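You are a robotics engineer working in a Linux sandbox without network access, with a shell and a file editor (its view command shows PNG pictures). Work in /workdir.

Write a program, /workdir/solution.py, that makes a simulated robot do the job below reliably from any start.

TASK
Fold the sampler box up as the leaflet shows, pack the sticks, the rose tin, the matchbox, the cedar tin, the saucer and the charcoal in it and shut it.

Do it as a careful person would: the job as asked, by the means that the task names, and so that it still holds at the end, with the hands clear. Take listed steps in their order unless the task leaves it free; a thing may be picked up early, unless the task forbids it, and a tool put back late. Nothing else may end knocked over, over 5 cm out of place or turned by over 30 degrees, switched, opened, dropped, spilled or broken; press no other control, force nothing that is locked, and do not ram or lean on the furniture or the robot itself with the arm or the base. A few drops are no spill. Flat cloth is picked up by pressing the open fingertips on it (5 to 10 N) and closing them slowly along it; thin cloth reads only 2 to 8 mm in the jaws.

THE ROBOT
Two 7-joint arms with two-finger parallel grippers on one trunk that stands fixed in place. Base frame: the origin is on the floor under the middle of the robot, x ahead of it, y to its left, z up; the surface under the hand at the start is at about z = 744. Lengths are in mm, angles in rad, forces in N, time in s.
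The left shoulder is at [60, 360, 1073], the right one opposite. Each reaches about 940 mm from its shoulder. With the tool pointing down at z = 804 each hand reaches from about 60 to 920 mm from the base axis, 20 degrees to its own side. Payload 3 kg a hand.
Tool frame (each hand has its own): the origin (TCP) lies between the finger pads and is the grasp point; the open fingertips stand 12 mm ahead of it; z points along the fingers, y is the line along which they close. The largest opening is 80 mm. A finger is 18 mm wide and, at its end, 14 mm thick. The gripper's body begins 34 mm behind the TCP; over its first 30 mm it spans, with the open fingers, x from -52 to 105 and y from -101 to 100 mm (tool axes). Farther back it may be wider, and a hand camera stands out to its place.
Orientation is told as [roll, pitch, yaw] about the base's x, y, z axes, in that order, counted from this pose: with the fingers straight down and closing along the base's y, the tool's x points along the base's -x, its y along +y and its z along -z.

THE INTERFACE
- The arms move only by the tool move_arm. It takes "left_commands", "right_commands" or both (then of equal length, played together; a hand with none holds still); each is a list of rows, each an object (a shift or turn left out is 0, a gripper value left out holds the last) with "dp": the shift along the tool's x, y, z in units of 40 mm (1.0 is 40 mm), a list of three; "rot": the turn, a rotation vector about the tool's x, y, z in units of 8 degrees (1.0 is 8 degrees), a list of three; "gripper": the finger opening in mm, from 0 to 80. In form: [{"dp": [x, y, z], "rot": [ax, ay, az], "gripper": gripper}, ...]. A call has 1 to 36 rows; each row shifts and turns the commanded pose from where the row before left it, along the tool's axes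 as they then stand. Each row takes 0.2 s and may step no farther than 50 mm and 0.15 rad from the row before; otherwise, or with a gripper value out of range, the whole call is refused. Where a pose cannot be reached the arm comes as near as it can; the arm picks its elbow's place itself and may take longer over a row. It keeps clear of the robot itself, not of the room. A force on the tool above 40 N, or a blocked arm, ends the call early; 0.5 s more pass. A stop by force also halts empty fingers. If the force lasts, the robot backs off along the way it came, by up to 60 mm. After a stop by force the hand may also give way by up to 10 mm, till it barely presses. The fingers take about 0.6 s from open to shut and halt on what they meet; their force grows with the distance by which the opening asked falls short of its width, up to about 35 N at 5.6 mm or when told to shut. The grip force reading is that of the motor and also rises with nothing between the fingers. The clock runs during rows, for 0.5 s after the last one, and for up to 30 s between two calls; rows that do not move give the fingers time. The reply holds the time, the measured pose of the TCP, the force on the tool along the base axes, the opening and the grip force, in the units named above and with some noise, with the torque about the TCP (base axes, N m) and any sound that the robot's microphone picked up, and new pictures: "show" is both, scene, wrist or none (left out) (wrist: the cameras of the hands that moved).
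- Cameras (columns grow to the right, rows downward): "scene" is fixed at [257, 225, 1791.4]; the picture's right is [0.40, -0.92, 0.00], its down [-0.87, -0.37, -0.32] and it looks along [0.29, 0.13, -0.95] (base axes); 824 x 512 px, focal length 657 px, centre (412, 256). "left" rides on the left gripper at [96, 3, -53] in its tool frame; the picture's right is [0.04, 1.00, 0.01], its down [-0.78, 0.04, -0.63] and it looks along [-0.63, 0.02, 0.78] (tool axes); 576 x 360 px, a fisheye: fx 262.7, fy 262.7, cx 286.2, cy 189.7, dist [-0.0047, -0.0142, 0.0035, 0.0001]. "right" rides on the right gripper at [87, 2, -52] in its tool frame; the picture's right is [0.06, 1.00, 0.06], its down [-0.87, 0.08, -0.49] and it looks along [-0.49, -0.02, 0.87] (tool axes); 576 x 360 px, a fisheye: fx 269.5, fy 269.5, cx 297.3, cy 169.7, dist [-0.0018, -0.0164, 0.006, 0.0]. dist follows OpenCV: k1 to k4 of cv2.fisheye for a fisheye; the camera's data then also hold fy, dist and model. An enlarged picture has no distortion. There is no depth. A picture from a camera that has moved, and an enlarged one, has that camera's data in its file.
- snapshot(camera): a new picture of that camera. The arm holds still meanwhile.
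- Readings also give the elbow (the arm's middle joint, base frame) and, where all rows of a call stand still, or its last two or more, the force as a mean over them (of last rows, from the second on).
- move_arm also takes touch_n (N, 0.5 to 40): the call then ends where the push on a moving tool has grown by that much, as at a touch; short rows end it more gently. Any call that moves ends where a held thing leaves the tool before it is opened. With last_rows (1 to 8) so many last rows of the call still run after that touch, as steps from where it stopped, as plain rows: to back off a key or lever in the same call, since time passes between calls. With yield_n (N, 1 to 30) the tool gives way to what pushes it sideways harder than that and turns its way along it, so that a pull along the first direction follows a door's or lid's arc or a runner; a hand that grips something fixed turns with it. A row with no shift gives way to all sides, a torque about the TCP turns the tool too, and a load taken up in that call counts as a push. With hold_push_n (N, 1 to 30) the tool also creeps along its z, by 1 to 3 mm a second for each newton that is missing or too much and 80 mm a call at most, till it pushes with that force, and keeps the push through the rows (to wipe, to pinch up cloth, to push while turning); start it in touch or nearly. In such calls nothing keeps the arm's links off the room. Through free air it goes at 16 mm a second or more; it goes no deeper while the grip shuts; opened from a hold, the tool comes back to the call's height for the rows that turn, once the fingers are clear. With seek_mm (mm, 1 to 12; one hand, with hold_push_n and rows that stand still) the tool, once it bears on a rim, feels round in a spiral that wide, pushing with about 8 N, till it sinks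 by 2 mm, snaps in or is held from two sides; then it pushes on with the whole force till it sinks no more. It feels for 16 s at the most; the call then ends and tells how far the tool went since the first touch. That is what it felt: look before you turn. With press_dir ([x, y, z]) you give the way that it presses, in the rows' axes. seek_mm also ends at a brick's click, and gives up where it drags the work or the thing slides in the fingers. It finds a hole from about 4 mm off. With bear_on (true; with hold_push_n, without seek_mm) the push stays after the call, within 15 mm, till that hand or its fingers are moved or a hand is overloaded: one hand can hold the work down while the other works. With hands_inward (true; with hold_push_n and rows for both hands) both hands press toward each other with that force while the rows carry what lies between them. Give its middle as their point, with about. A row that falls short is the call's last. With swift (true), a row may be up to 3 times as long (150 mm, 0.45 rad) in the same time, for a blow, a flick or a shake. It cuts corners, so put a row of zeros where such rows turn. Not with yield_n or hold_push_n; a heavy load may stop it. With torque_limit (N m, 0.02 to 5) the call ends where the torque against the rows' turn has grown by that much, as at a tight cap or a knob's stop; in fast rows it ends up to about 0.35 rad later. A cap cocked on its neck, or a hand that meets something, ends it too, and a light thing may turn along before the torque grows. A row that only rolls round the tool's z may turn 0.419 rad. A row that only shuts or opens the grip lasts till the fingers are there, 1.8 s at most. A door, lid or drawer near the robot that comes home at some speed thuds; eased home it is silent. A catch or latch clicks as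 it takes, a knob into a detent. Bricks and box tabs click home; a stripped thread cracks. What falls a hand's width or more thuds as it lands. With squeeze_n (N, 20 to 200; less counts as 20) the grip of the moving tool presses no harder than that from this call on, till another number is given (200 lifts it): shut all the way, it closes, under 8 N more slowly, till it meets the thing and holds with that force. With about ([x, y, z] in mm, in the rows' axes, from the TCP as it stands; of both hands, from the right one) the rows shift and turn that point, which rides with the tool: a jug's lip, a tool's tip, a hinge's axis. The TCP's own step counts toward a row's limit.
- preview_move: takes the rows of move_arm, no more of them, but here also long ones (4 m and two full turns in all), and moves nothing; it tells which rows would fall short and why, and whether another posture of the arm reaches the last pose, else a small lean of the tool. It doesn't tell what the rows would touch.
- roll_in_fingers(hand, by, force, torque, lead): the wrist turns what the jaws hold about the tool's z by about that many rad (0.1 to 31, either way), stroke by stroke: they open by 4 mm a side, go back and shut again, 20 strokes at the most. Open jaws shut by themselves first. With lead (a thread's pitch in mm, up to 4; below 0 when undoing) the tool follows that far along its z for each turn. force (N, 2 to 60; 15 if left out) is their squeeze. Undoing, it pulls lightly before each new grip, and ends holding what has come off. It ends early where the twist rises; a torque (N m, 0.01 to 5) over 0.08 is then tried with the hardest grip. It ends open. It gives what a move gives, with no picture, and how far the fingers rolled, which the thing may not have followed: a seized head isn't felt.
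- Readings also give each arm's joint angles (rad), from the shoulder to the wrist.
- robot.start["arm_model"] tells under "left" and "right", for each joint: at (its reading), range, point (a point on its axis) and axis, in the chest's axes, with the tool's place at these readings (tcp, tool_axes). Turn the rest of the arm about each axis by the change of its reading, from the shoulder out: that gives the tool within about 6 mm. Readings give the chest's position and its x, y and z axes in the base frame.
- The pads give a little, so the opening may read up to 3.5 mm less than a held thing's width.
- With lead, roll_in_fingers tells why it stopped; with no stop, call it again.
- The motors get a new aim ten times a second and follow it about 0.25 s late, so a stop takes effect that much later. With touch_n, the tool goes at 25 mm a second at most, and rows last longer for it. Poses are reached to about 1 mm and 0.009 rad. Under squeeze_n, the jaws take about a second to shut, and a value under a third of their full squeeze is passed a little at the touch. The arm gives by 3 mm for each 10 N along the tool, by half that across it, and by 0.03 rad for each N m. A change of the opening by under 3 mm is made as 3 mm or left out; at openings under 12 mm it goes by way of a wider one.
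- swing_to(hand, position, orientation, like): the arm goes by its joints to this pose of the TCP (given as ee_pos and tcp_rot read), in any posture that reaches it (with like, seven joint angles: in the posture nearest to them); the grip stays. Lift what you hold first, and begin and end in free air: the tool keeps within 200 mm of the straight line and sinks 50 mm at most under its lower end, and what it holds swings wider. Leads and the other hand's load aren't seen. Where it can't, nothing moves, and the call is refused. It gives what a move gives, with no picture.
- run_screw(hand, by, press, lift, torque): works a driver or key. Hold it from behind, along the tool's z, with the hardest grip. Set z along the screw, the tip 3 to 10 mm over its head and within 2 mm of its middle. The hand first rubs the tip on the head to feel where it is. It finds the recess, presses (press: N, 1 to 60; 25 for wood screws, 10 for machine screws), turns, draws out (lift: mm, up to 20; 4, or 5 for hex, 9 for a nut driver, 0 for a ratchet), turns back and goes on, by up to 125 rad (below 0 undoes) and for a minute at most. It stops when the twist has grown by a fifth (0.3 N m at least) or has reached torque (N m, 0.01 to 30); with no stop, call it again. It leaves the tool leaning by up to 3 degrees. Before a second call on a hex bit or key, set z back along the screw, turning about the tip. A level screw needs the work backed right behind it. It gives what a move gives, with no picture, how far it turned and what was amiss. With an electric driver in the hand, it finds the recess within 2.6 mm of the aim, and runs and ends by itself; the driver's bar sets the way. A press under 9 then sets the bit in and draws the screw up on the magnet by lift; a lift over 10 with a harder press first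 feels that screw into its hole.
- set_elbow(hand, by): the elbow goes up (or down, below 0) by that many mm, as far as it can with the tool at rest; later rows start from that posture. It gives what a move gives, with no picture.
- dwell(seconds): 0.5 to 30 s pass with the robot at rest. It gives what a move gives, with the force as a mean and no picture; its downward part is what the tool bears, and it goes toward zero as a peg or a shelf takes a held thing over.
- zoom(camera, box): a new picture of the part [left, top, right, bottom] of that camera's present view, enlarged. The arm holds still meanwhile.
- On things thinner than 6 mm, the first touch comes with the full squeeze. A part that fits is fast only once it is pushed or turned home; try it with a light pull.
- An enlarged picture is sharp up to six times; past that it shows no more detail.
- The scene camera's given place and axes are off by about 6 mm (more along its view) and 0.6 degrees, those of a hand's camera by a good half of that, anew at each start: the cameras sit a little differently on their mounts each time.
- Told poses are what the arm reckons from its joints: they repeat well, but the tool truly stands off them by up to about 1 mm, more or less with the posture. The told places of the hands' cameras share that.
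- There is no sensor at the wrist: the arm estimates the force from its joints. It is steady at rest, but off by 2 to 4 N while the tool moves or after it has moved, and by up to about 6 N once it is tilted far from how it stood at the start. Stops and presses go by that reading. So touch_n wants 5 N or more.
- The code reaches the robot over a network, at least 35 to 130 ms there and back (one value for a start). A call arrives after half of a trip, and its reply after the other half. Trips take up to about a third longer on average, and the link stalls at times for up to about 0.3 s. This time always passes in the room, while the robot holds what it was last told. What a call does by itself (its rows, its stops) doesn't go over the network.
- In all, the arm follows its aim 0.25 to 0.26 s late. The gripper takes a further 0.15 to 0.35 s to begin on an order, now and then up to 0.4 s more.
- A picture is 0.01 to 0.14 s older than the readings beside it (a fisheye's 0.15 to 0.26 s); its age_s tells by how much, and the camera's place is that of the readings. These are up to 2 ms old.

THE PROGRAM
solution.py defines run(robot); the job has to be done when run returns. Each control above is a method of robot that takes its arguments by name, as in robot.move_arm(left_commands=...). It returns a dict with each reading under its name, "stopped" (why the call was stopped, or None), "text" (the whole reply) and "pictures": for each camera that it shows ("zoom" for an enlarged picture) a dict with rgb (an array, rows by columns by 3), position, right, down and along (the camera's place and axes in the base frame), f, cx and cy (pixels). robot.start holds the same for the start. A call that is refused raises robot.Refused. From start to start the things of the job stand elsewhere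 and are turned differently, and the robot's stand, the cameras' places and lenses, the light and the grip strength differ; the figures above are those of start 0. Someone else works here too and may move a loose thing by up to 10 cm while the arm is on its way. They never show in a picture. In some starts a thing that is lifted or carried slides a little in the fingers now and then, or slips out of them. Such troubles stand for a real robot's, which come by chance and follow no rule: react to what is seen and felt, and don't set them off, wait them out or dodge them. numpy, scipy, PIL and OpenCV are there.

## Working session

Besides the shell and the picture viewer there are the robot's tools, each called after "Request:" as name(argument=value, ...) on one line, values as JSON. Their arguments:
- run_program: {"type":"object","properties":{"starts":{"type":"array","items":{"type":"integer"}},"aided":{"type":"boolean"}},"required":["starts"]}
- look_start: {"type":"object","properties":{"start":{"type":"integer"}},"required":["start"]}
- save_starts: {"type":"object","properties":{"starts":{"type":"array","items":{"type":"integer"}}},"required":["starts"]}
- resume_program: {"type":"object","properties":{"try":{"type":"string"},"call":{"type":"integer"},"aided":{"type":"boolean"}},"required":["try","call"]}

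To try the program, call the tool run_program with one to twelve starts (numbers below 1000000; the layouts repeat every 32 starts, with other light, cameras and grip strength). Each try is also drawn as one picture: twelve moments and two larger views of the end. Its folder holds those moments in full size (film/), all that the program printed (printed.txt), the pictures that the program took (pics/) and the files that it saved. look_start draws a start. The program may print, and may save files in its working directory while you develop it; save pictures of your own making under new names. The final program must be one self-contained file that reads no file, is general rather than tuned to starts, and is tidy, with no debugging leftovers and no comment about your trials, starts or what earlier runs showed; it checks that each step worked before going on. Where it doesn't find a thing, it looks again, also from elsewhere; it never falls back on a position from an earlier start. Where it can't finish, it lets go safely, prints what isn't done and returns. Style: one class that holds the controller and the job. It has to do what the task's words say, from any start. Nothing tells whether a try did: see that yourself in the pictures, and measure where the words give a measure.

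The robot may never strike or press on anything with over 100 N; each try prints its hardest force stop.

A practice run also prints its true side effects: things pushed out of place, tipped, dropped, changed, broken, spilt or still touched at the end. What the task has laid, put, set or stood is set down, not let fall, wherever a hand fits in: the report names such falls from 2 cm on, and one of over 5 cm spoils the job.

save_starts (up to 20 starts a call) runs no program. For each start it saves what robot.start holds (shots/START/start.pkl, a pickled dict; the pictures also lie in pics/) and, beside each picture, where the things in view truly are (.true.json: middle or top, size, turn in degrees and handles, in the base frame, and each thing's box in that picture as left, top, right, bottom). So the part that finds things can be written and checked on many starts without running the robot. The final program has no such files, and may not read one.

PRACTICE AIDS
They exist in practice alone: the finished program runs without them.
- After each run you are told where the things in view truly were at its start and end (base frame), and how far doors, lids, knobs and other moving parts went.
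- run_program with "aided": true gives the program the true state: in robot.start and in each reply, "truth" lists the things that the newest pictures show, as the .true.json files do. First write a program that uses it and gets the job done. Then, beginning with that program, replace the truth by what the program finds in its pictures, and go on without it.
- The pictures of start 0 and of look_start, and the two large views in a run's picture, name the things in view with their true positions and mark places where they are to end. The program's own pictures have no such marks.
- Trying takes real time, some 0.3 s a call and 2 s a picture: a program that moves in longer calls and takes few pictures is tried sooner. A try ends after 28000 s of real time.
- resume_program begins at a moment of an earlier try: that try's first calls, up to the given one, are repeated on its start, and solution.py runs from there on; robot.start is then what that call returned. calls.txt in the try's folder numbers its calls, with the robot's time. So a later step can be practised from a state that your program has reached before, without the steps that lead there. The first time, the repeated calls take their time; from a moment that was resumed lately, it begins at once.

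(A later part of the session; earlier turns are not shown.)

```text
truly, parts that move: sampler box front wall turns from 90 (shut) to 0 (open) degrees: -0 at the start, -0 to 90.8 on the way, 89.4 at the end; sampler box left side turns from 90 (shut) to 0 (open) degrees: -0 at the start, -0 to 133.5 on the way, 89.6 at the end; sampler box wall top turns from 90 (shut) to 0 (open) degrees: -0 at the start, -0 to 98.4 on the way, 89.9 at the end; sampler box right side turns from 90 (shut) to 0 (open) degrees: 0 at the start, 0 to 134.1 on the way, 89.6 at the end; sampler box back wall turns from 90 (shut) to 0 (open) degrees: -0 at the start, -2.5 to 90.5 on the way, 87.6 at the end; sampler box left front ear turns from 90 (shut) to 0 (open) degrees: -0 at the start, -0 to 109.1 on the way, 89.6 at the end; sampler box inner wall turns from 90 (shut) to 0 (open) degrees: 0 at the start, 0 to 107 on the way, 89.3 at the end; sampler box right front ear turns from 90 (shut) to 0 (open) degrees: -0 at the start, -0.1 to 94.6 on the way, 89.6 at the end
pack the rose tin the rose tin is not between the fingers
pack the rose tin something slipped out of the fingers

start 435: the program ran to its end; ended at 857 s after 543 calls; force stops 0; side effects: none; picture: runs/114_start435/film.png
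truly, at the start (base frame, mm): sampler box middle [532.0, -71.0, 739.0], turned -15.0 degrees; sticks middle [502.0, -562.0, 748.0], turned -30.0 degrees; sampler box inside top [532.0, -69.0, 741.0], turned -15.0 degrees; rose tin middle [621.0, -539.0, 749.0], turned 9.0 degrees; matchbox middle [434.0, -312.0, 746.0], turned 71.0 degrees; cedar tin middle [674.0, -407.0, 749.0], turned 176.0 degrees; saucer middle [564.0, -415.0, 746.0], turned -179.0 degrees; charcoal middle [598.0, -336.0, 748.0], turned -97.0 degrees; sampler box back wall middle [561.0, 37.0, 739.0], turned to -0.0 degrees (shut 90.0, open 0.0); sampler box right side middle [639.0, -100.0, 739.0], turned to 0.0 degrees (shut 90.0, open 0.0); sampler box right back ear middle [668.0, 7.0, 739.0], turned to 0.0 degrees (shut 90.0, open 0.0); sampler box left side middle [424.0, -41.0, 739.0], turned to 0.0 degrees (shut 90.0, open 0.0); sampler box left back ear middle [454.0, 66.0, 739.0], turned to 0.0 degrees (shut 90.0, open 0.0); box leaflet middle [798.0, -91.0, 870.0], turned -97.0 degrees; sampler box front wall middle [502.0, -178.0, 739.0], turned to -0.0 degrees (shut 90.0, open 0.0); sampler box wall top middle [495.0, -205.0, 739.0], turned to -0.0 degrees (shut 90.0, open 0.0)
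truly, at the end (base frame, mm): sampler box middle [499.0, -74.0, 739.0], turned -5.0 degrees; sampler box inside top [499.0, -73.0, 741.0], turned -5.0 degrees; sampler box wall top middle [491.0, -157.0, 788.0], turned to 87.7 degrees (shut 90.0, open 0.0); sampler box front wall middle [490.0, -161.0, 764.0], turned to 89.4 degrees (shut 90.0, open 0.0); sampler box left front ear middle [434.0, -152.0, 764.0], turned to 89.6 degrees (shut 90.0, open 0.0); sampler box inner wall middle [491.0, -154.0, 764.0], turned to 91.5 degrees (shut 90.0, open 0.0); sampler box lid flap middle [492.0, -149.0, 761.0], turned to 85.0 degrees (shut 90.0, open 0.0); green leaf bowl middle [504.0, 441.0, 753.0], turned -115.0 degrees; sampler box lid middle [499.0, -67.0, 785.0], turned to 94.7 degrees (shut 90.0, open 0.0); sampler box left side middle [412.0, -66.0, 764.0], turned to 89.6 degrees (shut 90.0, open 0.0); sampler box left lid wing middle [418.0, -62.0, 766.0], turned to 93.4 degrees (shut 90.0, open 0.0); yellow leaf bowl middle [597.0, 433.0, 753.0], turned -80.0 degrees; sampler box right side middle [585.0, -82.0, 764.0], turned to 89.6 degrees (shut 90.0, open 0.0); blue pond dish middle [648.0, 599.0, 752.0], turned -95.0 degrees; sampler box left back ear middle [447.0, 14.0, 764.0], turned to 89.6 degrees (shut 90.0, open 0.0); sampler box back wall middle [507.0, 13.0, 764.0], turned to 87.6 degrees (shut 90.0, open 0.0)
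truly, parts that move: sampler box back wall turns from 90 (shut) to 0 (open) degrees: -0 at the start, -2.4 to 90.5 on the way, 87.6 at the end; sampler box right side turns from 90 (shut) to 0 (open) degrees: 0 at the start, 0 to 135 on the way, 89.6 at the end; sampler box right back ear turns from 90 (shut) to 0 (open) degrees: 0 at the start, -1 to 90.3 on the way, 89.6 at the end; sampler box left side turns from 90 (shut) to 0 (open) degrees: 0 at the start, 0 to 133.6 on the way, 89.6 at the end; sampler box left back ear turns from 90 (shut) to 0 (open) degrees: 0 at the start, 0 to 90.9 on the way, 89.6 at the end; sampler box front wall turns from 90 (shut) to 0 (open) degrees: -0 at the start, -0 to 90.7 on the way, 89.4 at the end; sampler box wall top turns from 90 (shut) to 0 (open) degrees: -0 at the start, -0 to 98.8 on the way, 87.7 at the end; sampler box left lid wing turns from 90 (shut) to 0 (open) degrees: 0 at the start, 0 to 172 on the way, 93.4 at the end
pack the sticks the sticks is not held by its middle

start 442: the program ran to its end; ended at 946 s after 595 calls; force stops 1, the hardest at 40 N; side effects: none; picture: runs/114_start442/film.png
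truly, at the start (base frame, mm): sampler box middle [436.0, 41.0, 749.0], turned 2.0 degrees; sticks middle [384.0, -363.0, 757.0], turned -40.0 degrees; sampler box inside top [436.0, 42.0, 750.0], turned 2.0 degrees; rose tin middle [510.0, -340.0, 758.0], turned -89.0 degrees; matchbox middle [466.0, -223.0, 755.0], turned 39.0 degrees; cedar tin middle [555.0, -204.0, 758.0], turned 1.0 degrees; saucer middle [597.0, -314.0, 755.0], turned 170.0 degrees; charcoal middle [370.0, -209.0, 757.0], turned -75.0 degrees; box leaflet middle [707.0, 50.0, 880.0], turned -89.0 degrees; sampler box right side middle [547.0, 44.0, 749.0], turned to 0.0 degrees (shut 90.0, open 0.0); sampler box right front ear middle [550.0, -68.0, 749.0], turned to -0.0 degrees (shut 90.0, open 0.0); sampler box right back ear middle [543.0, 155.0, 749.0], turned to 0.0 degrees (shut 90.0, open 0.0); sampler box front wall middle [439.0, -70.0, 749.0], turned to -0.0 degrees (shut 90.0, open 0.0); sampler box wall top middle [440.0, -98.0, 749.0], turned to -0.0 degrees (shut 90.0, open 0.0); sampler box back wall middle [432.0, 152.0, 749.0], turned to -0.0 degrees (shut 90.0, open 0.0); sampler box inner wall middle [441.0, -126.0, 749.0], turned to 0.0 degrees (shut 90.0, open 0.0)
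truly, at the end (base frame, mm): sampler box middle [489.0, -9.0, 749.0], turned 1.0 degrees; sampler box inside top [489.0, -8.0, 750.0], turned 1.0 degrees; yellow leaf bowl middle [404.0, 562.0, 762.0], turned -19.0 degrees; green leaf bowl middle [326.0, 515.0, 762.0], turned -55.0 degrees; pink leaf bowl middle [548.0, 500.0, 762.0], turned -134.0 degrees; sampler box wall top middle [490.0, -93.0, 798.0], turned to 87.7 degrees (shut 90.0, open 0.0); sampler box left front ear middle [433.0, -94.0, 773.0], turned to 89.6 degrees (shut 90.0, open 0.0); sampler box front wall middle [490.0, -96.0, 773.0], turned to 89.4 degrees (shut 90.0, open 0.0); sampler box inner wall middle [490.0, -89.0, 774.0], turned to 91.5 degrees (shut 90.0, open 0.0); sampler box lid flap middle [490.0, -84.0, 771.0], turned to 85.0 degrees (shut 90.0, open 0.0); blue pond dish middle [482.0, 726.0, 761.0], turned -89.0 degrees; sampler box lid middle [488.0, -2.0, 794.0], turned to 94.7 degrees (shut 90.0, open 0.0); sampler box left side middle [402.0, -11.0, 773.0], turned to 89.6 degrees (shut 90.0, open 0.0); sampler box left lid wing middle [408.0, -6.0, 775.0], turned to 94.3 degrees (shut 90.0, open 0.0); burner leaflet middle [692.0, 730.0, 880.0], turned -89.0 degrees; sampler box right side middle [575.0, -7.0, 773.0], turned to 89.6 degrees (shut 90.0, open 0.0)
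truly, parts that move: sampler box right side turns from 90 (shut) to 0 (open) degrees: 0 at the start, 0 to 133.8 on the way, 89.6 at the end; sampler box right front ear turns from 90 (shut) to 0 (open) degrees: -0 at the start, -0 to 90.9 on the way, 89.6 at the end; sampler box right back ear turns from 90 (shut) to 0 (open) degrees: 0 at the start, 0 to 91.2 on the way, 89.5 at the end; sampler box front wall turns from 90 (shut) to 0 (open) degrees: -0 at the start, -0.1 to 90.6 on the way, 89.4 at the end; sampler box wall top turns from 90 (shut) to 0 (open) degrees: -0 at the start, -0 to 99 on the way, 87.7 at the end; sampler box back wall turns from 90 (shut) to 0 (open) degrees: -0 at the start, -2.6 to 90.5 on the way, 87.6 at the end; sampler box inner wall turns from 90 (shut) to 0 (open) degrees: 0 at the start, 0 to 108.8 on the way, 91.5 at the end; sampler box lid turns from 90 (shut) to 0 (open) degrees: 0 at the start, 0 to 94.7 on the way, 94.7 at the end
clear space something slipped out of the fingers
raise the near side stopped in row 7 (left hand): the force on the tool passed its limit at 40 N (the readings are from after the stop); the commanded pose is now the measured one

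start 431: the program ran to its end; ended at 716 s after 499 calls; force stops 0; side effects: none; picture: runs/114_start431/film.png
truly, at the start (base frame, mm): sampler box middle [522.0, 9.0, 742.0], turned 12.0 degrees; sticks middle [549.0, -387.0, 751.0], turned -143.0 degrees; sampler box inside top [521.0, 10.0, 744.0], turned 12.0 degrees; rose tin middle [735.0, -283.0, 752.0], turned -99.0 degrees; matchbox middle [829.0, -279.0, 749.0], turned 18.0 degrees; cedar tin middle [673.0, -336.0, 752.0], turned 109.0 degrees; saucer middle [506.0, -232.0, 749.0], turned 64.0 degrees; charcoal middle [646.0, -223.0, 751.0], turned -26.0 degrees; sampler box right side middle [630.0, 32.0, 742.0], turned to 0.0 degrees (shut 90.0, open 0.0); sampler box front wall middle [545.0, -100.0, 742.0], turned to -0.0 degrees (shut 90.0, open 0.0); sampler box right front ear middle [654.0, -78.0, 742.0], turned to -0.0 degrees (shut 90.0, open 0.0); sampler box wall top middle [551.0, -127.0, 742.0], turned to -0.0 degrees (shut 90.0, open 0.0); sampler box inner wall middle [556.0, -154.0, 742.0], turned to -0.0 degrees (shut 90.0, open 0.0); box leaflet middle [823.0, 76.0, 874.0], turned -86.0 degrees; sampler box right back ear middle [607.0, 140.0, 742.0], turned to 0.0 degrees (shut 90.0, open 0.0); sampler box back wall middle [499.0, 118.0, 742.0], turned to -0.0 degrees (shut 90.0, open 0.0)
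truly, at the end (base frame, mm): green leaf bowl middle [458.0, 558.0, 756.0], turned -107.0 degrees; yellow leaf bowl middle [551.0, 563.0, 756.0], turned -72.0 degrees; sampler box wall top middle [554.0, -77.0, 792.0], turned to 87.9 degrees (shut 90.0, open 0.0); sampler box left front ear middle [497.0, -79.0, 767.0], turned to 89.6 degrees (shut 90.0, open 0.0); sampler box front wall middle [554.0, -80.0, 767.0], turned to 89.4 degrees (shut 90.0, open 0.0); sampler box inner wall middle [554.0, -73.0, 768.0], turned to 91.3 degrees (shut 90.0, open 0.0); pink leaf bowl middle [636.0, 568.0, 756.0], turned -122.0 degrees; sampler box left side middle [464.0, 3.0, 767.0], turned to 89.6 degrees (shut 90.0, open 0.0); sampler box left lid wing middle [469.0, 8.0, 769.0], turned to 93.5 degrees (shut 90.0, open 0.0); sampler box lid middle [550.0, 13.0, 788.0], turned to 94.7 degrees (shut 90.0, open 0.0); sampler box right side middle [637.0, 10.0, 767.0], turned to 89.6 degrees (shut 90.0, open 0.0); sampler box left back ear middle [488.0, 87.0, 767.0], turned to 89.6 degrees (shut 90.0, open 0.0)
truly, parts that move: sampler box right side turns from 90 (shut) to 0 (open) degrees: 0 at the start, 0 to 134.9 on the way, 89.6 at the end; sampler box front wall turns from 90 (shut) to 0 (open) degrees: -0 at the start, -0 to 91.2 on the way, 89.4 at the end; sampler box right front ear turns from 90 (shut) to 0 (open) degrees: -0 at the start, -0.7 to 106.9 on the way, 89.6 at the end; sampler box wall top turns from 90 (shut) to 0 (open) degrees: -0 at the start, -0 to 98.7 on the way, 87.9 at the end; sampler box inner wall turns from 90 (shut) to 0 (open) degrees: -0 at the start, -0 to 107.8 on the way, 91.3 at the end; sampler box right back ear turns from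 90 (shut) to 0 (open) degrees: 0 at the start, -0.7 to 90.3 on the way, 89.6 at the end; sampler box back wall turns from 90 (shut) to 0 (open) degrees: -0 at the start, -2.4 to 90.5 on the way, 87.6 at the end; sampler box lid turns from 90 (shut) to 0 (open) degrees: -0 at the start, -1.4 to 94.7 on the way, 94.7 at the end

start 443: the program ran to its end; ended at 748 s after 520 calls; force stops 1, the hardest at 42 N; side effects: none; picture: runs/114_start443/film.png
truly, at the start (base frame, mm): sampler box middle [548.0, 6.0, 750.0], turned -9.0 degrees; sticks middle [418.0, -351.0, 759.0], turned -51.0 degrees; sampler box inside top [548.0, 8.0, 752.0], turned -9.0 degrees; rose tin middle [419.0, -203.0, 760.0], turned -127.0 degrees; matchbox middle [684.0, -434.0, 757.0], turned -42.0 degrees; cedar tin middle [715.0, -344.0, 760.0], turned -19.0 degrees; saucer middle [467.0, -449.0, 757.0], turned 1.0 degrees; charcoal middle [583.0, -363.0, 759.0], turned 167.0 degrees; sampler box left front ear middle [422.0, -89.0, 750.0], turned to -0.0 degrees (shut 90.0, open 0.0); sampler box left side middle [438.0, 23.0, 750.0], turned to 0.0 degrees (shut 90.0, open 0.0); sampler box front wall middle [532.0, -104.0, 750.0], turned to -0.0 degrees (shut 90.0, open 0.0); sampler box wall top middle [527.0, -131.0, 750.0], turned to -0.0 degrees (shut 90.0, open 0.0); sampler box inner wall middle [523.0, -159.0, 750.0], turned to 0.0 degrees (shut 90.0, open 0.0); sampler box left back ear middle [455.0, 132.0, 750.0], turned to 0.0 degrees (shut 90.0, open 0.0); sampler box back wall middle [564.0, 116.0, 750.0], turned to -0.0 degrees (shut 90.0, open 0.0); sampler box right front ear middle [641.0, -121.0, 750.0], turned to -0.0 degrees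 (shut 90.0, open 0.0)
truly, at the end (base frame, mm): sampler box middle [489.0, -60.0, 750.0], turned -9.0 degrees; sampler box inside top [490.0, -58.0, 752.0], turned -9.0 degrees; sampler box wall top middle [476.0, -143.0, 799.0], turned to 88.0 degrees (shut 90.0, open 0.0); sampler box front wall middle [476.0, -146.0, 775.0], turned to 89.4 degrees (shut 90.0, open 0.0); sampler box inner wall middle [477.0, -139.0, 775.0], turned to 91.2 degrees (shut 90.0, open 0.0); sampler box left front ear middle [420.0, -134.0, 775.0], turned to 89.6 degrees (shut 90.0, open 0.0); sampler box lid flap middle [478.0, -134.0, 773.0], turned to 85.0 degrees (shut 90.0, open 0.0); green leaf bowl middle [555.0, 499.0, 763.0], turned -119.0 degrees; sampler box lid middle [490.0, -53.0, 796.0], turned to 94.7 degrees (shut 90.0, open 0.0); sampler box left side middle [404.0, -47.0, 775.0], turned to 89.6 degrees (shut 90.0, open 0.0); sampler box left lid wing middle [410.0, -43.0, 777.0], turned to 93.0 degrees (shut 90.0, open 0.0); sampler box right side middle [575.0, -74.0, 775.0], turned to 89.6 degrees (shut 90.0, open 0.0); yellow leaf bowl middle [647.0, 485.0, 763.0], turned -84.0 degrees; sampler box left back ear middle [444.0, 31.0, 775.0], turned to 89.6 degrees (shut 90.0, open 0.0); sampler box back wall middle [503.0, 26.0, 775.0], turned to 87.6 degrees (shut 90.0, open 0.0); blue pond dish middle [708.0, 648.0, 763.0], turned -99.0 degrees
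truly, parts that move: sampler box left front ear turns from 90 (shut) to 0 (open) degrees: -0 at the start, -0 to 108.8 on the way, 89.6 at the end; sampler box left side turns from 90 (shut) to 0 (open) degrees: 0 at the start, 0 to 131.5 on the way, 89.6 at the end; sampler box front wall turns from 90 (shut) to 0 (open) degrees: -0 at the start, -0 to 90.7 on the way, 89.4 at the end; sampler box wall top turns from 90 (shut) to 0 (open) degrees: -0 at the start, -0 to 98.9 on the way, 88 at the end; sampler box inner wall turns from 90 (shut) to 0 (open) degrees: 0 at the start, 0 to 111.1 on the way, 91.2 at the end; sampler box left back ear turns from 90 (shut) to 0 (open) degrees: 0 at the start, 0 to 90.4 on the way, 89.6 at the end; sampler box back wall turns from 90 (shut) to 0 (open) degrees: -0 at the start, -2.6 to 90.5 on the way, 87.6 at the end; sampler box right front ear turns from 90 (shut) to 0 (open) degrees: -0 at the start, -0.5 to 92.3 on the way, 89.6 at the end

start 436: the program ran to its end; ended at 742 s after 509 calls; force stops 0; side effects: none; picture: runs/114_start436/film.png
truly, at the start (base frame, mm): sampler box middle [561.0, 38.0, 750.0], turned 13.0 degrees; sticks middle [488.0, -334.0, 759.0], turned 45.0 degrees; sampler box inside top [560.0, 40.0, 752.0], turned 13.0 degrees; rose tin middle [698.0, -386.0, 760.0], turned 48.0 degrees; matchbox middle [612.0, -183.0, 757.0], turned -61.0 degrees; cedar tin middle [486.0, -198.0, 760.0], turned 101.0 degrees; saucer middle [694.0, -277.0, 757.0], turned -126.0 degrees; charcoal middle [592.0, -389.0, 759.0], turned -135.0 degrees; box leaflet middle [812.0, 88.0, 882.0], turned -87.0 degrees; sampler box front wall middle [587.0, -70.0, 750.0], turned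 to -0.0 degrees (shut 90.0, open 0.0); sampler box right side middle [669.0, 64.0, 750.0], turned to 0.0 degrees (shut 90.0, open 0.0); sampler box wall top middle [593.0, -97.0, 750.0], turned to -0.0 degrees (shut 90.0, open 0.0); sampler box right front ear middle [695.0, -46.0, 750.0], turned to -0.0 degrees (shut 90.0, open 0.0); sampler box inner wall middle [600.0, -124.0, 750.0], turned to 0.0 degrees (shut 90.0, open 0.0); sampler box left side middle [453.0, 12.0, 750.0], turned to 0.0 degrees (shut 90.0, open 0.0); sampler box back wall middle [535.0, 146.0, 750.0], turned to -0.0 degrees (shut 90.0, open 0.0)
truly, at the end (base frame, mm): sampler box inside top [514.0, 21.0, 752.0], turned 2.0 degrees; sampler box wall top middle [518.0, -64.0, 800.0], turned to 88.0 degrees (shut 90.0, open 0.0); sampler box left front ear middle [460.0, -66.0, 775.0], turned to 89.6 degrees (shut 90.0, open 0.0); sampler box front wall middle [518.0, -67.0, 775.0], turned to 89.4 degrees (shut 90.0, open 0.0); sampler box inner wall middle [517.0, -60.0, 776.0], turned to 91.1 degrees (shut 90.0, open 0.0); pink leaf bowl middle [624.0, 590.0, 764.0], turned -122.0 degrees; sampler box left side middle [428.0, 16.0, 775.0], turned to 89.6 degrees (shut 90.0, open 0.0); sampler box left lid wing middle [433.0, 21.0, 777.0], turned to 93.4 degrees (shut 90.0, open 0.0); sampler box lid middle [514.0, 27.0, 796.0], turned to 94.7 degrees (shut 90.0, open 0.0); sampler box right side middle [601.0, 23.0, 775.0], turned to 89.6 degrees (shut 90.0, open 0.0); sampler box left back ear middle [452.0, 101.0, 775.0], turned to 89.4 degrees (shut 90.0, open 0.0)
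truly, parts that move: sampler box front wall turns from 90 (shut) to 0 (open) degrees: -0 at the start, -0 to 90.7 on the way, 89.4 at the end; sampler box right side turns from 90 (shut) to 0 (open) degrees: 0 at the start, 0 to 134.3 on the way, 89.6 at the end; sampler box wall top turns from 90 (shut) to 0 (open) degrees: -0 at the start, -0 to 98.8 on the way, 88 at the end; sampler box right front ear turns from 90 (shut) to 0 (open) degrees: -0 at the start, -0.1 to 93.2 on the way, 89.6 at the end; sampler box inner wall turns from 90 (shut) to 0 (open) degrees: 0 at the start, 0 to 108.6 on the way, 91.1 at the end; sampler box left side turns from 90 (shut) to 0 (open) degrees: 0 at the start, 0 to 132.9 on the way, 89.6 at the end; sampler box back wall turns from 90 (shut) to 0 (open) degrees: -0 at the start, -2.6 to 90.5 on the way, 87.6 at the end; sampler box left lid wing turns from 90 (shut) to 0 (open) degrees: 0 at the start, 0 to 172 on the way, 93.4 at the end

start 418: the program ran to its end; ended at 783 s after 539 calls; force stops 1, the hardest at 40 N; side effects: none; picture: runs/114_start418/film.png
truly, at the start (base frame, mm): sampler box middle [520.0, 186.0, 746.0], turned 21.0 degrees; sticks middle [556.0, -248.0, 755.0], turned -20.0 degrees; sampler box inside top [519.0, 188.0, 748.0], turned 21.0 degrees; rose tin middle [721.0, -146.0, 756.0], turned -108.0 degrees; matchbox middle [620.0, -157.0, 753.0], turned -21.0 degrees; cedar tin middle [486.0, -88.0, 756.0], turned -165.0 degrees; saucer middle [544.0, -349.0, 753.0], turned 128.0 degrees; charcoal middle [857.0, -138.0, 755.0], turned 110.0 degrees; sampler box front wall middle [560.0, 82.0, 746.0], turned to -0.0 degrees (shut 90.0, open 0.0); sampler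 box wall top middle [570.0, 56.0, 746.0], turned to -0.0 degrees (shut 90.0, open 0.0); sampler box inner wall middle [580.0, 31.0, 746.0], turned to -0.0 degrees (shut 90.0, open 0.0); sampler box left front ear middle [457.0, 41.0, 746.0], turned to -0.0 degrees (shut 90.0, open 0.0); sampler box right front ear middle [664.0, 121.0, 746.0], turned to -0.0 degrees (shut 90.0, open 0.0); sampler box left side middle [416.0, 146.0, 746.0], turned to 0.0 degrees (shut 90.0, open 0.0); sampler box right side middle [624.0, 226.0, 746.0], turned to 0.0 degrees (shut 90.0, open 0.0); box leaflet middle [796.0, 183.0, 878.0], turned -82.0 degrees
truly, at the end (base frame, mm): green leaf bowl middle [390.0, 643.0, 760.0], turned -102.0 degrees; yellow leaf bowl middle [483.0, 655.0, 760.0], turned -67.0 degrees; pink leaf bowl middle [567.0, 667.0, 760.0], turned -117.0 degrees; sampler box left front ear middle [543.0, 6.0, 771.0], turned to 89.6 degrees (shut 90.0, open 0.0); sampler box wall top middle [600.0, 13.0, 796.0], turned to 87.6 degrees (shut 90.0, open 0.0); sampler box front wall middle [600.0, 9.0, 771.0], turned to 89.4 degrees (shut 90.0, open 0.0); sampler box inner wall middle [599.0, 17.0, 772.0], turned to 91.6 degrees (shut 90.0, open 0.0); sampler box left side middle [504.0, 85.0, 771.0], turned to 89.6 degrees (shut 90.0, open 0.0); sampler box left lid wing middle [509.0, 90.0, 773.0], turned to 92.9 degrees (shut 90.0, open 0.0)
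truly, parts that move: sampler box front wall turns from 90 (shut) to 0 (open) degrees: -0 at the start, -0.1 to 90.6 on the way, 89.4 at the end; sampler box wall top turns from 90 (shut) to 0 (open) degrees: -0 at the start, -0 to 98.9 on the way, 87.6 at the end; sampler box inner wall turns from 90 (shut) to 0 (open) degrees: -0 at the start, -0 to 109 on the way, 91.6 at the end; sampler box left front ear turns from 90 (shut) to 0 (open) degrees: -0 at the start, -0 to 107.4 on the way, 89.6 at the end; sampler box right front ear turns from 90 (shut) to 0 (open) degrees: -0 at the start, -0.1 to 90.3 on the way, 89.6 at the end; sampler box left side turns from 90 (shut) to 0 (open) degrees: 0 at the start, 0 to 133.5 on the way, 89.6 at the end; sampler box right side turns from 90 (shut) to 0 (open) degrees: 0 at the start, 0 to 134 on the way, 89.6 at the end; sampler box lid turns from 90 (shut) to 0 (open) degrees: 0 at the start, 0 to 94.7 on the way, 94.7 at the end
fold the near wing stopped in row 8 (left hand): the force on the tool passed its limit at 40 N (the readings are from after the stop); the commanded pose is now the measured one

start 416: the program ran to its end; ended at 883 s after 554 calls; force stops 0; side effects: none; picture: runs/114_start416/film.png
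truly, at the start (base frame, mm): sampler box middle [468.0, 395.0, 745.0], turned 27.0 degrees; sticks middle [680.0, 169.0, 754.0], turned 29.0 degrees; sampler box inside top [467.0, 397.0, 747.0], turned 27.0 degrees; rose tin middle [628.0, 216.0, 755.0], turned 141.0 degrees; matchbox middle [824.0, 107.0, 752.0], turned -174.0 degrees; cedar tin middle [808.0, 287.0, 755.0], turned 36.0 degrees; saucer middle [576.0, 147.0, 752.0], turned 100.0 degrees; charcoal middle [704.0, 75.0, 754.0], turned 122.0 degrees; sampler box front wall middle [518.0, 296.0, 745.0], turned to -0.0 degrees (shut 90.0, open 0.0); sampler box right side middle [567.0, 446.0, 745.0], turned to 0.0 degrees (shut 90.0, open 0.0); sampler box wall top middle [531.0, 271.0, 745.0], turned to -0.0 degrees (shut 90.0, open 0.0); sampler box left side middle [369.0, 345.0, 745.0], turned to 0.0 degrees (shut 90.0, open 0.0); sampler box right front ear middle [618.0, 346.0, 745.0], turned to -0.0 degrees (shut 90.0, open 0.0); sampler box back wall middle [417.0, 494.0, 745.0], turned to -0.0 degrees (shut 90.0, open 0.0); sampler box inner wall middle [544.0, 247.0, 745.0], turned to 0.0 degrees (shut 90.0, open 0.0); box leaflet middle [694.0, 560.0, 877.0], turned -55.0 degrees
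truly, at the end (base frame, mm): sampler box back wall middle [486.0, 342.0, 770.0], turned to 87.6 degrees (shut 90.0, open 0.0); box leaflet middle [694.0, 560.0, 877.0], turned -55.0 degrees; sampler box left back ear middle [440.0, 305.0, 770.0], turned to 89.6 degrees (shut 90.0, open 0.0); sampler box lid middle [533.0, 276.0, 791.0], turned to 94.7 degrees (shut 90.0, open 0.0); sampler box right side middle [608.0, 321.0, 770.0], turned to 89.6 degrees (shut 90.0, open 0.0); sampler box left lid wing middle [468.0, 228.0, 772.0], turned to 93.7 degrees (shut 90.0, open 0.0); sampler box left side middle [466.0, 221.0, 770.0], turned to 89.6 degrees (shut 90.0, open 0.0); sampler box left front ear middle [538.0, 169.0, 770.0], turned to 89.6 degrees (shut 90.0, open 0.0); sampler box wall top middle [585.0, 202.0, 795.0], turned to 88.3 degrees (shut 90.0, open 0.0)
truly, parts that move: sampler box front wall turns from 90 (shut) to 0 (open) degrees: -0 at the start, -0 to 90.6 on the way, 89.4 at the end; sampler box right side turns from 90 (shut) to 0 (open) degrees: 0 at the start, 0 to 134.5 on the way, 89.6 at the end; sampler box wall top turns from 90 (shut) to 0 (open) degrees: -0 at the start, -0 to 98.4 on the way, 88.3 at the end; sampler box left side turns from 90 (shut) to 0 (open) degrees: 0 at the start, 0 to 132.9 on the way, 89.6 at the end; sampler box right front ear turns from 90 (shut) to 0 (open) degrees: -0 at the start, -0.3 to 90.8 on the way, 89.6 at the end; sampler box back wall turns from 90 (shut) to 0 (open) degrees: -0 at the start, -2.4 to 90.5 on the way, 87.6 at the end; sampler box inner wall turns from 90 (shut) to 0 (open) degrees: 0 at the start, 0 to 109.5 on the way, 90.9 at the end; sampler box lid turns from 90 (shut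) to 0 (open) degrees: 0 at the start, -1.7 to 94.7 on the way, 94.7 at the end
clear space something slipped out of the fingers

start 438: the program ran to its end; ended at 886 s after 581 calls; force stops 0; side effects: none; picture: runs/114_start438/film.png
truly, at the start (base frame, mm): sampler box middle [486.0, 349.0, 745.0], turned 44.0 degrees; sticks middle [644.0, 44.0, 753.0], turned 113.0 degrees; sampler box inside top [485.0, 350.0, 746.0], turned 44.0 degrees; rose tin middle [891.0, 227.0, 754.0], turned 49.0 degrees; matchbox middle [795.0, 66.0, 751.0], turned -48.0 degrees; cedar tin middle [567.0, -2.0, 754.0], turned -19.0 degrees; saucer middle [777.0, 210.0, 751.0], turned 104.0 degrees; charcoal middle [686.0, 164.0, 753.0], turned 143.0 degrees; sampler box left side middle [406.0, 272.0, 745.0], turned to 0.0 degrees (shut 90.0, open 0.0); sampler box back wall middle [408.0, 429.0, 745.0], turned to -0.0 degrees (shut 90.0, open 0.0); sampler box left back ear middle [329.0, 351.0, 745.0], turned to 0.0 degrees (shut 90.0, open 0.0); sampler box front wall middle [563.0, 269.0, 745.0], turned to -0.0 degrees (shut 90.0, open 0.0); sampler box right side middle [566.0, 426.0, 745.0], turned to 0.0 degrees (shut 90.0, open 0.0); sampler box left front ear middle [484.0, 191.0, 745.0], turned to -0.0 degrees (shut 90.0, open 0.0); sampler box wall top middle [582.0, 249.0, 745.0], turned to -0.0 degrees (shut 90.0, open 0.0); sampler box right back ear middle [489.0, 506.0, 745.0], turned to 0.0 degrees (shut 90.0, open 0.0)
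truly, at the end (base frame, mm): box leaflet middle [712.0, 518.0, 876.0], turned -58.0 degrees; sampler box back wall middle [545.0, 320.0, 769.0], turned to 87.6 degrees (shut 90.0, open 0.0); sampler box left back ear middle [497.0, 285.0, 769.0], turned to 89.5 degrees (shut 90.0, open 0.0); sampler box lid middle [587.0, 251.0, 790.0], turned to 94.7 degrees (shut 90.0, open 0.0); sampler box left lid wing middle [519.0, 207.0, 771.0], turned to 93.3 degrees (shut 90.0, open 0.0); sampler box left front ear middle [585.0, 144.0, 769.0], turned to 89.6 degrees (shut 90.0, open 0.0); sampler box left side middle [517.0, 200.0, 769.0], turned to 89.6 degrees (shut 90.0, open 0.0); sampler box right side middle [665.0, 290.0, 769.0], turned to 89.6 degrees (shut 90.0, open 0.0)
truly, parts that move: sampler box left side turns from 90 (shut) to 0 (open) degrees: 0 at the start, 0 to 134.1 on the way, 89.6 at the end; sampler box back wall turns from 90 (shut) to 0 (open) degrees: -0 at the start, -2.5 to 90.5 on the way, 87.6 at the end; sampler box left back ear turns from 90 (shut) to 0 (open) degrees: 0 at the start, -0.1 to 90.8 on the way, 89.5 at the end; sampler box front wall turns from 90 (shut) to 0 (open) degrees: -0 at the start, -0.1 to 90.5 on the way, 89.4 at the end; sampler box right side turns from 90 (shut) to 0 (open) degrees: 0 at the start, 0 to 133.4 on the way, 89.6 at the end; sampler box left front ear turns from 90 (shut) to 0 (open) degrees: -0 at the start, -0.1 to 105.8 on the way, 89.6 at the end; sampler box wall top turns from 90 (shut) to 0 (open) degrees: -0 at the start, -0 to 98.8 on the way, 88.9 at the end; sampler box right back ear turns from 90 (shut) to 0 (open) degrees: 0 at the start, 0 to 90.1 on the way, 89.5 at the end
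raise the far side the blank slid in the fingers

start 434: the program ran to its end; ended at 780 s after 529 calls; force stops 1, the hardest at 40 N; side effects: none; picture: runs/114_start434/film.png
truly, at the start (base frame, mm): sampler box middle [435.0, 102.0, 748.0], turned 7.0 degrees; sticks middle [502.0, -186.0, 757.0], turned 56.0 degrees; sampler box inside top [435.0, 104.0, 750.0], turned 7.0 degrees; rose tin middle [644.0, -112.0, 758.0], turned 3.0 degrees; matchbox middle [410.0, -162.0, 755.0], turned -33.0 degrees; cedar tin middle [496.0, -316.0, 758.0], turned -159.0 degrees; saucer middle [582.0, -298.0, 755.0], turned -74.0 degrees; charcoal middle [673.0, -255.0, 757.0], turned -81.0 degrees; box leaflet middle [726.0, 160.0, 880.0], turned -79.0 degrees; sampler box right side middle [546.0, 115.0, 748.0], turned to 0.0 degrees (shut 90.0, open 0.0); sampler box right back ear middle [533.0, 225.0, 748.0], turned to 0.0 degrees (shut 90.0, open 0.0); sampler box right front ear middle [559.0, 3.0, 748.0], turned to -0.0 degrees (shut 90.0, open 0.0); sampler box back wall middle [423.0, 212.0, 748.0], turned to -0.0 degrees (shut 90.0, open 0.0); sampler box inner wall middle [455.0, -64.0, 748.0], turned to 0.0 degrees (shut 90.0, open 0.0); sampler box right lid wing middle [511.0, 332.0, 748.0], turned to 0.0 degrees (shut 90.0, open 0.0); sampler box front wall middle [448.0, -9.0, 748.0], turned to -0.0 degrees (shut 90.0, open 0.0)
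truly, at the end (base frame, mm): sampler box inside top [516.0, 66.0, 750.0], turned 11.0 degrees; yellow leaf bowl middle [381.0, 613.0, 762.0], turned -64.0 degrees; green leaf bowl middle [289.0, 596.0, 762.0], turned -99.0 degrees; sampler box left front ear middle [475.0, -28.0, 773.0], turned to 89.6 degrees (shut 90.0, open 0.0); sampler box wall top middle [532.0, -17.0, 798.0], turned to 88.2 degrees (shut 90.0, open 0.0); sampler box front wall middle [532.0, -21.0, 773.0], turned to 89.4 degrees (shut 90.0, open 0.0); sampler box inner wall middle [531.0, -14.0, 773.0], turned to 91.0 degrees (shut 90.0, open 0.0); burner leaflet middle [591.0, 827.0, 880.0], turned -79.0 degrees; sampler box left side middle [431.0, 49.0, 773.0], turned to 89.6 degrees (shut 90.0, open 0.0); sampler box left lid wing middle [436.0, 54.0, 775.0], turned to 93.2 degrees (shut 90.0, open 0.0); sampler box lid middle [515.0, 72.0, 794.0], turned to 94.7 degrees (shut 90.0, open 0.0)
truly, parts that move: sampler box right side turns from 90 (shut) to 0 (open) degrees: 0 at the start, 0 to 133.4 on the way, 89.6 at the end; sampler box right back ear turns from 90 (shut) to 0 (open) degrees: 0 at the start, 0 to 90.6 on the way, 89.5 at the end; sampler box right front ear turns from 90 (shut) to 0 (open) degrees: -0 at the start, -0 to 90.9 on the way, 89.6 at the end; sampler box back wall turns from 90 (shut) to 0 (open) degrees: -0 at the start, -2.5 to 90.5 on the way, 87.6 at the end; sampler box inner wall turns from 90 (shut) to 0 (open) degrees: 0 at the start, 0 to 109.3 on the way, 91 at the end; sampler box right lid wing turns from 90 (shut) to 0 (open) degrees: 0 at the start, 0 to 172 on the way, 93.4 at the end; sampler box front wall turns from 90 (shut) to 0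 (open) degrees: -0 at the start, -0 to 90.6 on the way, 89.4 at the end; sampler box lid turns from 90 (shut) to 0 (open) degrees: 0 at the start, 0 to 94.7 on the way, 94.7 at the end
raise the near side stopped in row 7 (left hand): the force on the tool passed its limit at 40 N (the readings are from after the stop); the commanded pose is now the measured one
```

```bash
cd /workdir; wc -l src/*.py; ls runs | tail -14
```

```text
   220 src/a_model.py
   293 src/b_vision.py
   154 src/c_arm.py
   230 src/d_things.py
   389 src/e_job.py
   435 src/f_fold.py
   411 src/g_pack.py
    64 src/h_main.py
  2196 total
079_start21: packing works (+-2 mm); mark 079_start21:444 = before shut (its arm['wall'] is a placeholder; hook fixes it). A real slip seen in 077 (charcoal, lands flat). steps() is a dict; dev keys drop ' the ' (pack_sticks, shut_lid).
t_dry.py: env FROM='pack the sticks' TO='shut the lid' (states cached in /tmp/dry), V=1 verbose (BIG output). Added keep_off_wall guard (set_elbow), askew grasps, park off wall.
112_start387
113_start387
114_start416
114_start418
114_start419
114_start422
114_start426
114_start431
114_start434
114_start435
114_start436
114_start438
114_start442
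114_start443
```

```bash
cd /workdir; grep -n "def raise_near_side" -A75 src/f_fold.py
```

```text
88:    def raise_near_side(self):
89-        """Lifts the near side from below, creases it and takes it in the right hand."""
90-        def holder(z):
91-            return self.pose((45, 68, z), rx(-15) @ rz(-90), grip=70)
92-
93-        def lifter(x, z, lean=20, y=-20):
94-            return self.pose((x, y, z), ry(-lean) @ rz(90), (0, 30, TIP), 60)
95-
96-        def over():
97-            return [lifter(-86.5 - 40 * cos(a) + 2.5 * sin(a), 1.5 + 38 * sin(a) + 2.5 * cos(a)) for a in (88, 105, 118, 130)]
98-
99-        if self.box['near side'] > 55:
100-            return
101-        self.draw_to_edge()
102-        arc = [lifter(-79.2 - 49 * cos(a), -9 + 49 * sin(a) - a / 10) for a in (0, 8, 16, 24, 32, 40, 50, 60, 70)]
103-        self.travel('left', holder(70), holder(-3), beside=over()[-1])
104-        self.go('left', holder(12), stride=25)
105-        self.travel('right', lifter(-142, 60, y=-90), lifter(-142, 10), lifter(-142, -9), arc[-1], over()[-1], self.near_hold(66),
106-                    *self.as_if(self.work_place(), self.tilting))
107-        self.go('right', lifter(-142, 10), stride=25)
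108-        self.move([holder(-3)], [lifter(-142, -9)], stride=1.5, hold=1)
109-        self.go('right', *arc, stride=8, hold=1)
110-        self.look(*HANDS, expect={'near side': 65})
111-        self.require('near side', 45)
112-        self.go('right', *over(), stride=6, hold=1)
113-        self.look(*HANDS, expect={'near side': 128})
114-        self.require('near side', 112)
115-        self.go('right', self.near_hold(68), stride=10)
116-        self.close_on('right', 'near side', CARD)
117-        self.withdraw('left', holder(30), self.pose((60, 200, 130), rx(-15) @ rz(-90)))
118-
119-    def raise_far_side(self):
120-        """Tilts the far side off the table, hooks it up, creases it and takes it in the left hand."""
121-        def hook(x, z, lean):
122-            return self.pose((x, 50, z), ry(lean) @ rx(-8) @ rz(-90), (0, 40, TIP), 80)
123-
124-        def over():
125-            return [hook(86.5 + 40 * cos(a) - 2.5 * sin(a), 1.5 + 40 * sin(a) + 2.5 * cos(a), 10) for a in (105, 118, 130)]
126-
127-        def stroke():
128-            return [hook(143, 70, 16), hook(143, 3, 16), hook(114, 16, -9), over()[-1], self.far_hold()]
129-
130-        if self.box['far side'] > 55:
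131-            return
132-        goal = self.best_place(lambda: [('left', stroke()), ('right', self.tilting())])
133-        self.pinch('right', 'near side', CARD, self.near_hold(self.box['near side']), *self.as_if(goal, self.tilting))
134-        self.box = goal
135-        self.go('right', self.near_hold(70, rise=1), self.near_hold(70), stride=8, twist=2, hold=1)
136-        self.look(*HANDS, expect={'near side': 70})
137-        self.travel('left', *stroke())
138-        self.go('right', self.near_hold(66, 6, 4), hold=2)
139-        x, _, z = self.tilted_point('far side', (135.5, 50, 0), pitch=6, lift=22)
140-        if z < 12:
141-            raise Setback('the blank slid in the fingers')
142-        self.go('left', hook(x + 7, 16, 16), stride=15)
143-        self.go('left', hook(x + 7, 3, 16), hook(x - 7, 3, 16), stride=4)
144-        self.move([hook(126, 3, 8), hook(124, 3, 0), hook(120, 10, -5), hook(114, 16, -9)],
145-                  [self.near_hold(72, 3, 2)] + [self.near_hold(76)] * 3, stride=8)
146-        self.move([hook(102, 26, 0), hook(86, 32, 10)], [self.near_hold(73), self.near_hold(70)], stride=8, hold=1)
147-        self.look(*HANDS, expect={'far side': 84})
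148-        self.require('far side', 55)
149-        self.go('left', *over(), stride=6, hold=1)
150-        self.look(*HANDS, expect={'far side': 128})
151-        self.require('far side', 112)
152-        self.go('left', self.far_hold(85), stride=15)
153-        self.close_on('left', 'far side', CARD)
154-        self.release('right')
155-        self.withdraw('right', backed(self.aim['right'], 40), self.pose((-60, -130, 110), rz(90)))
156-
157-    def tilted_point(self, panel, point, **guess):
158-        """Where a point of the blank is, in the box frame, while the right hand tilts it."""
159-        slack = dict(x=8, y=8, yaw=4, lift=10, pitch=4, roll=4)
160-        box = fit_box([self.view(hand) for hand in HANDS], dict(self.box, **guess), slack, self.errors)[0]
161-        position, axes = panel_frames(box)[panel]
162-        return self.to_box(position + axes @ point)
163-
```

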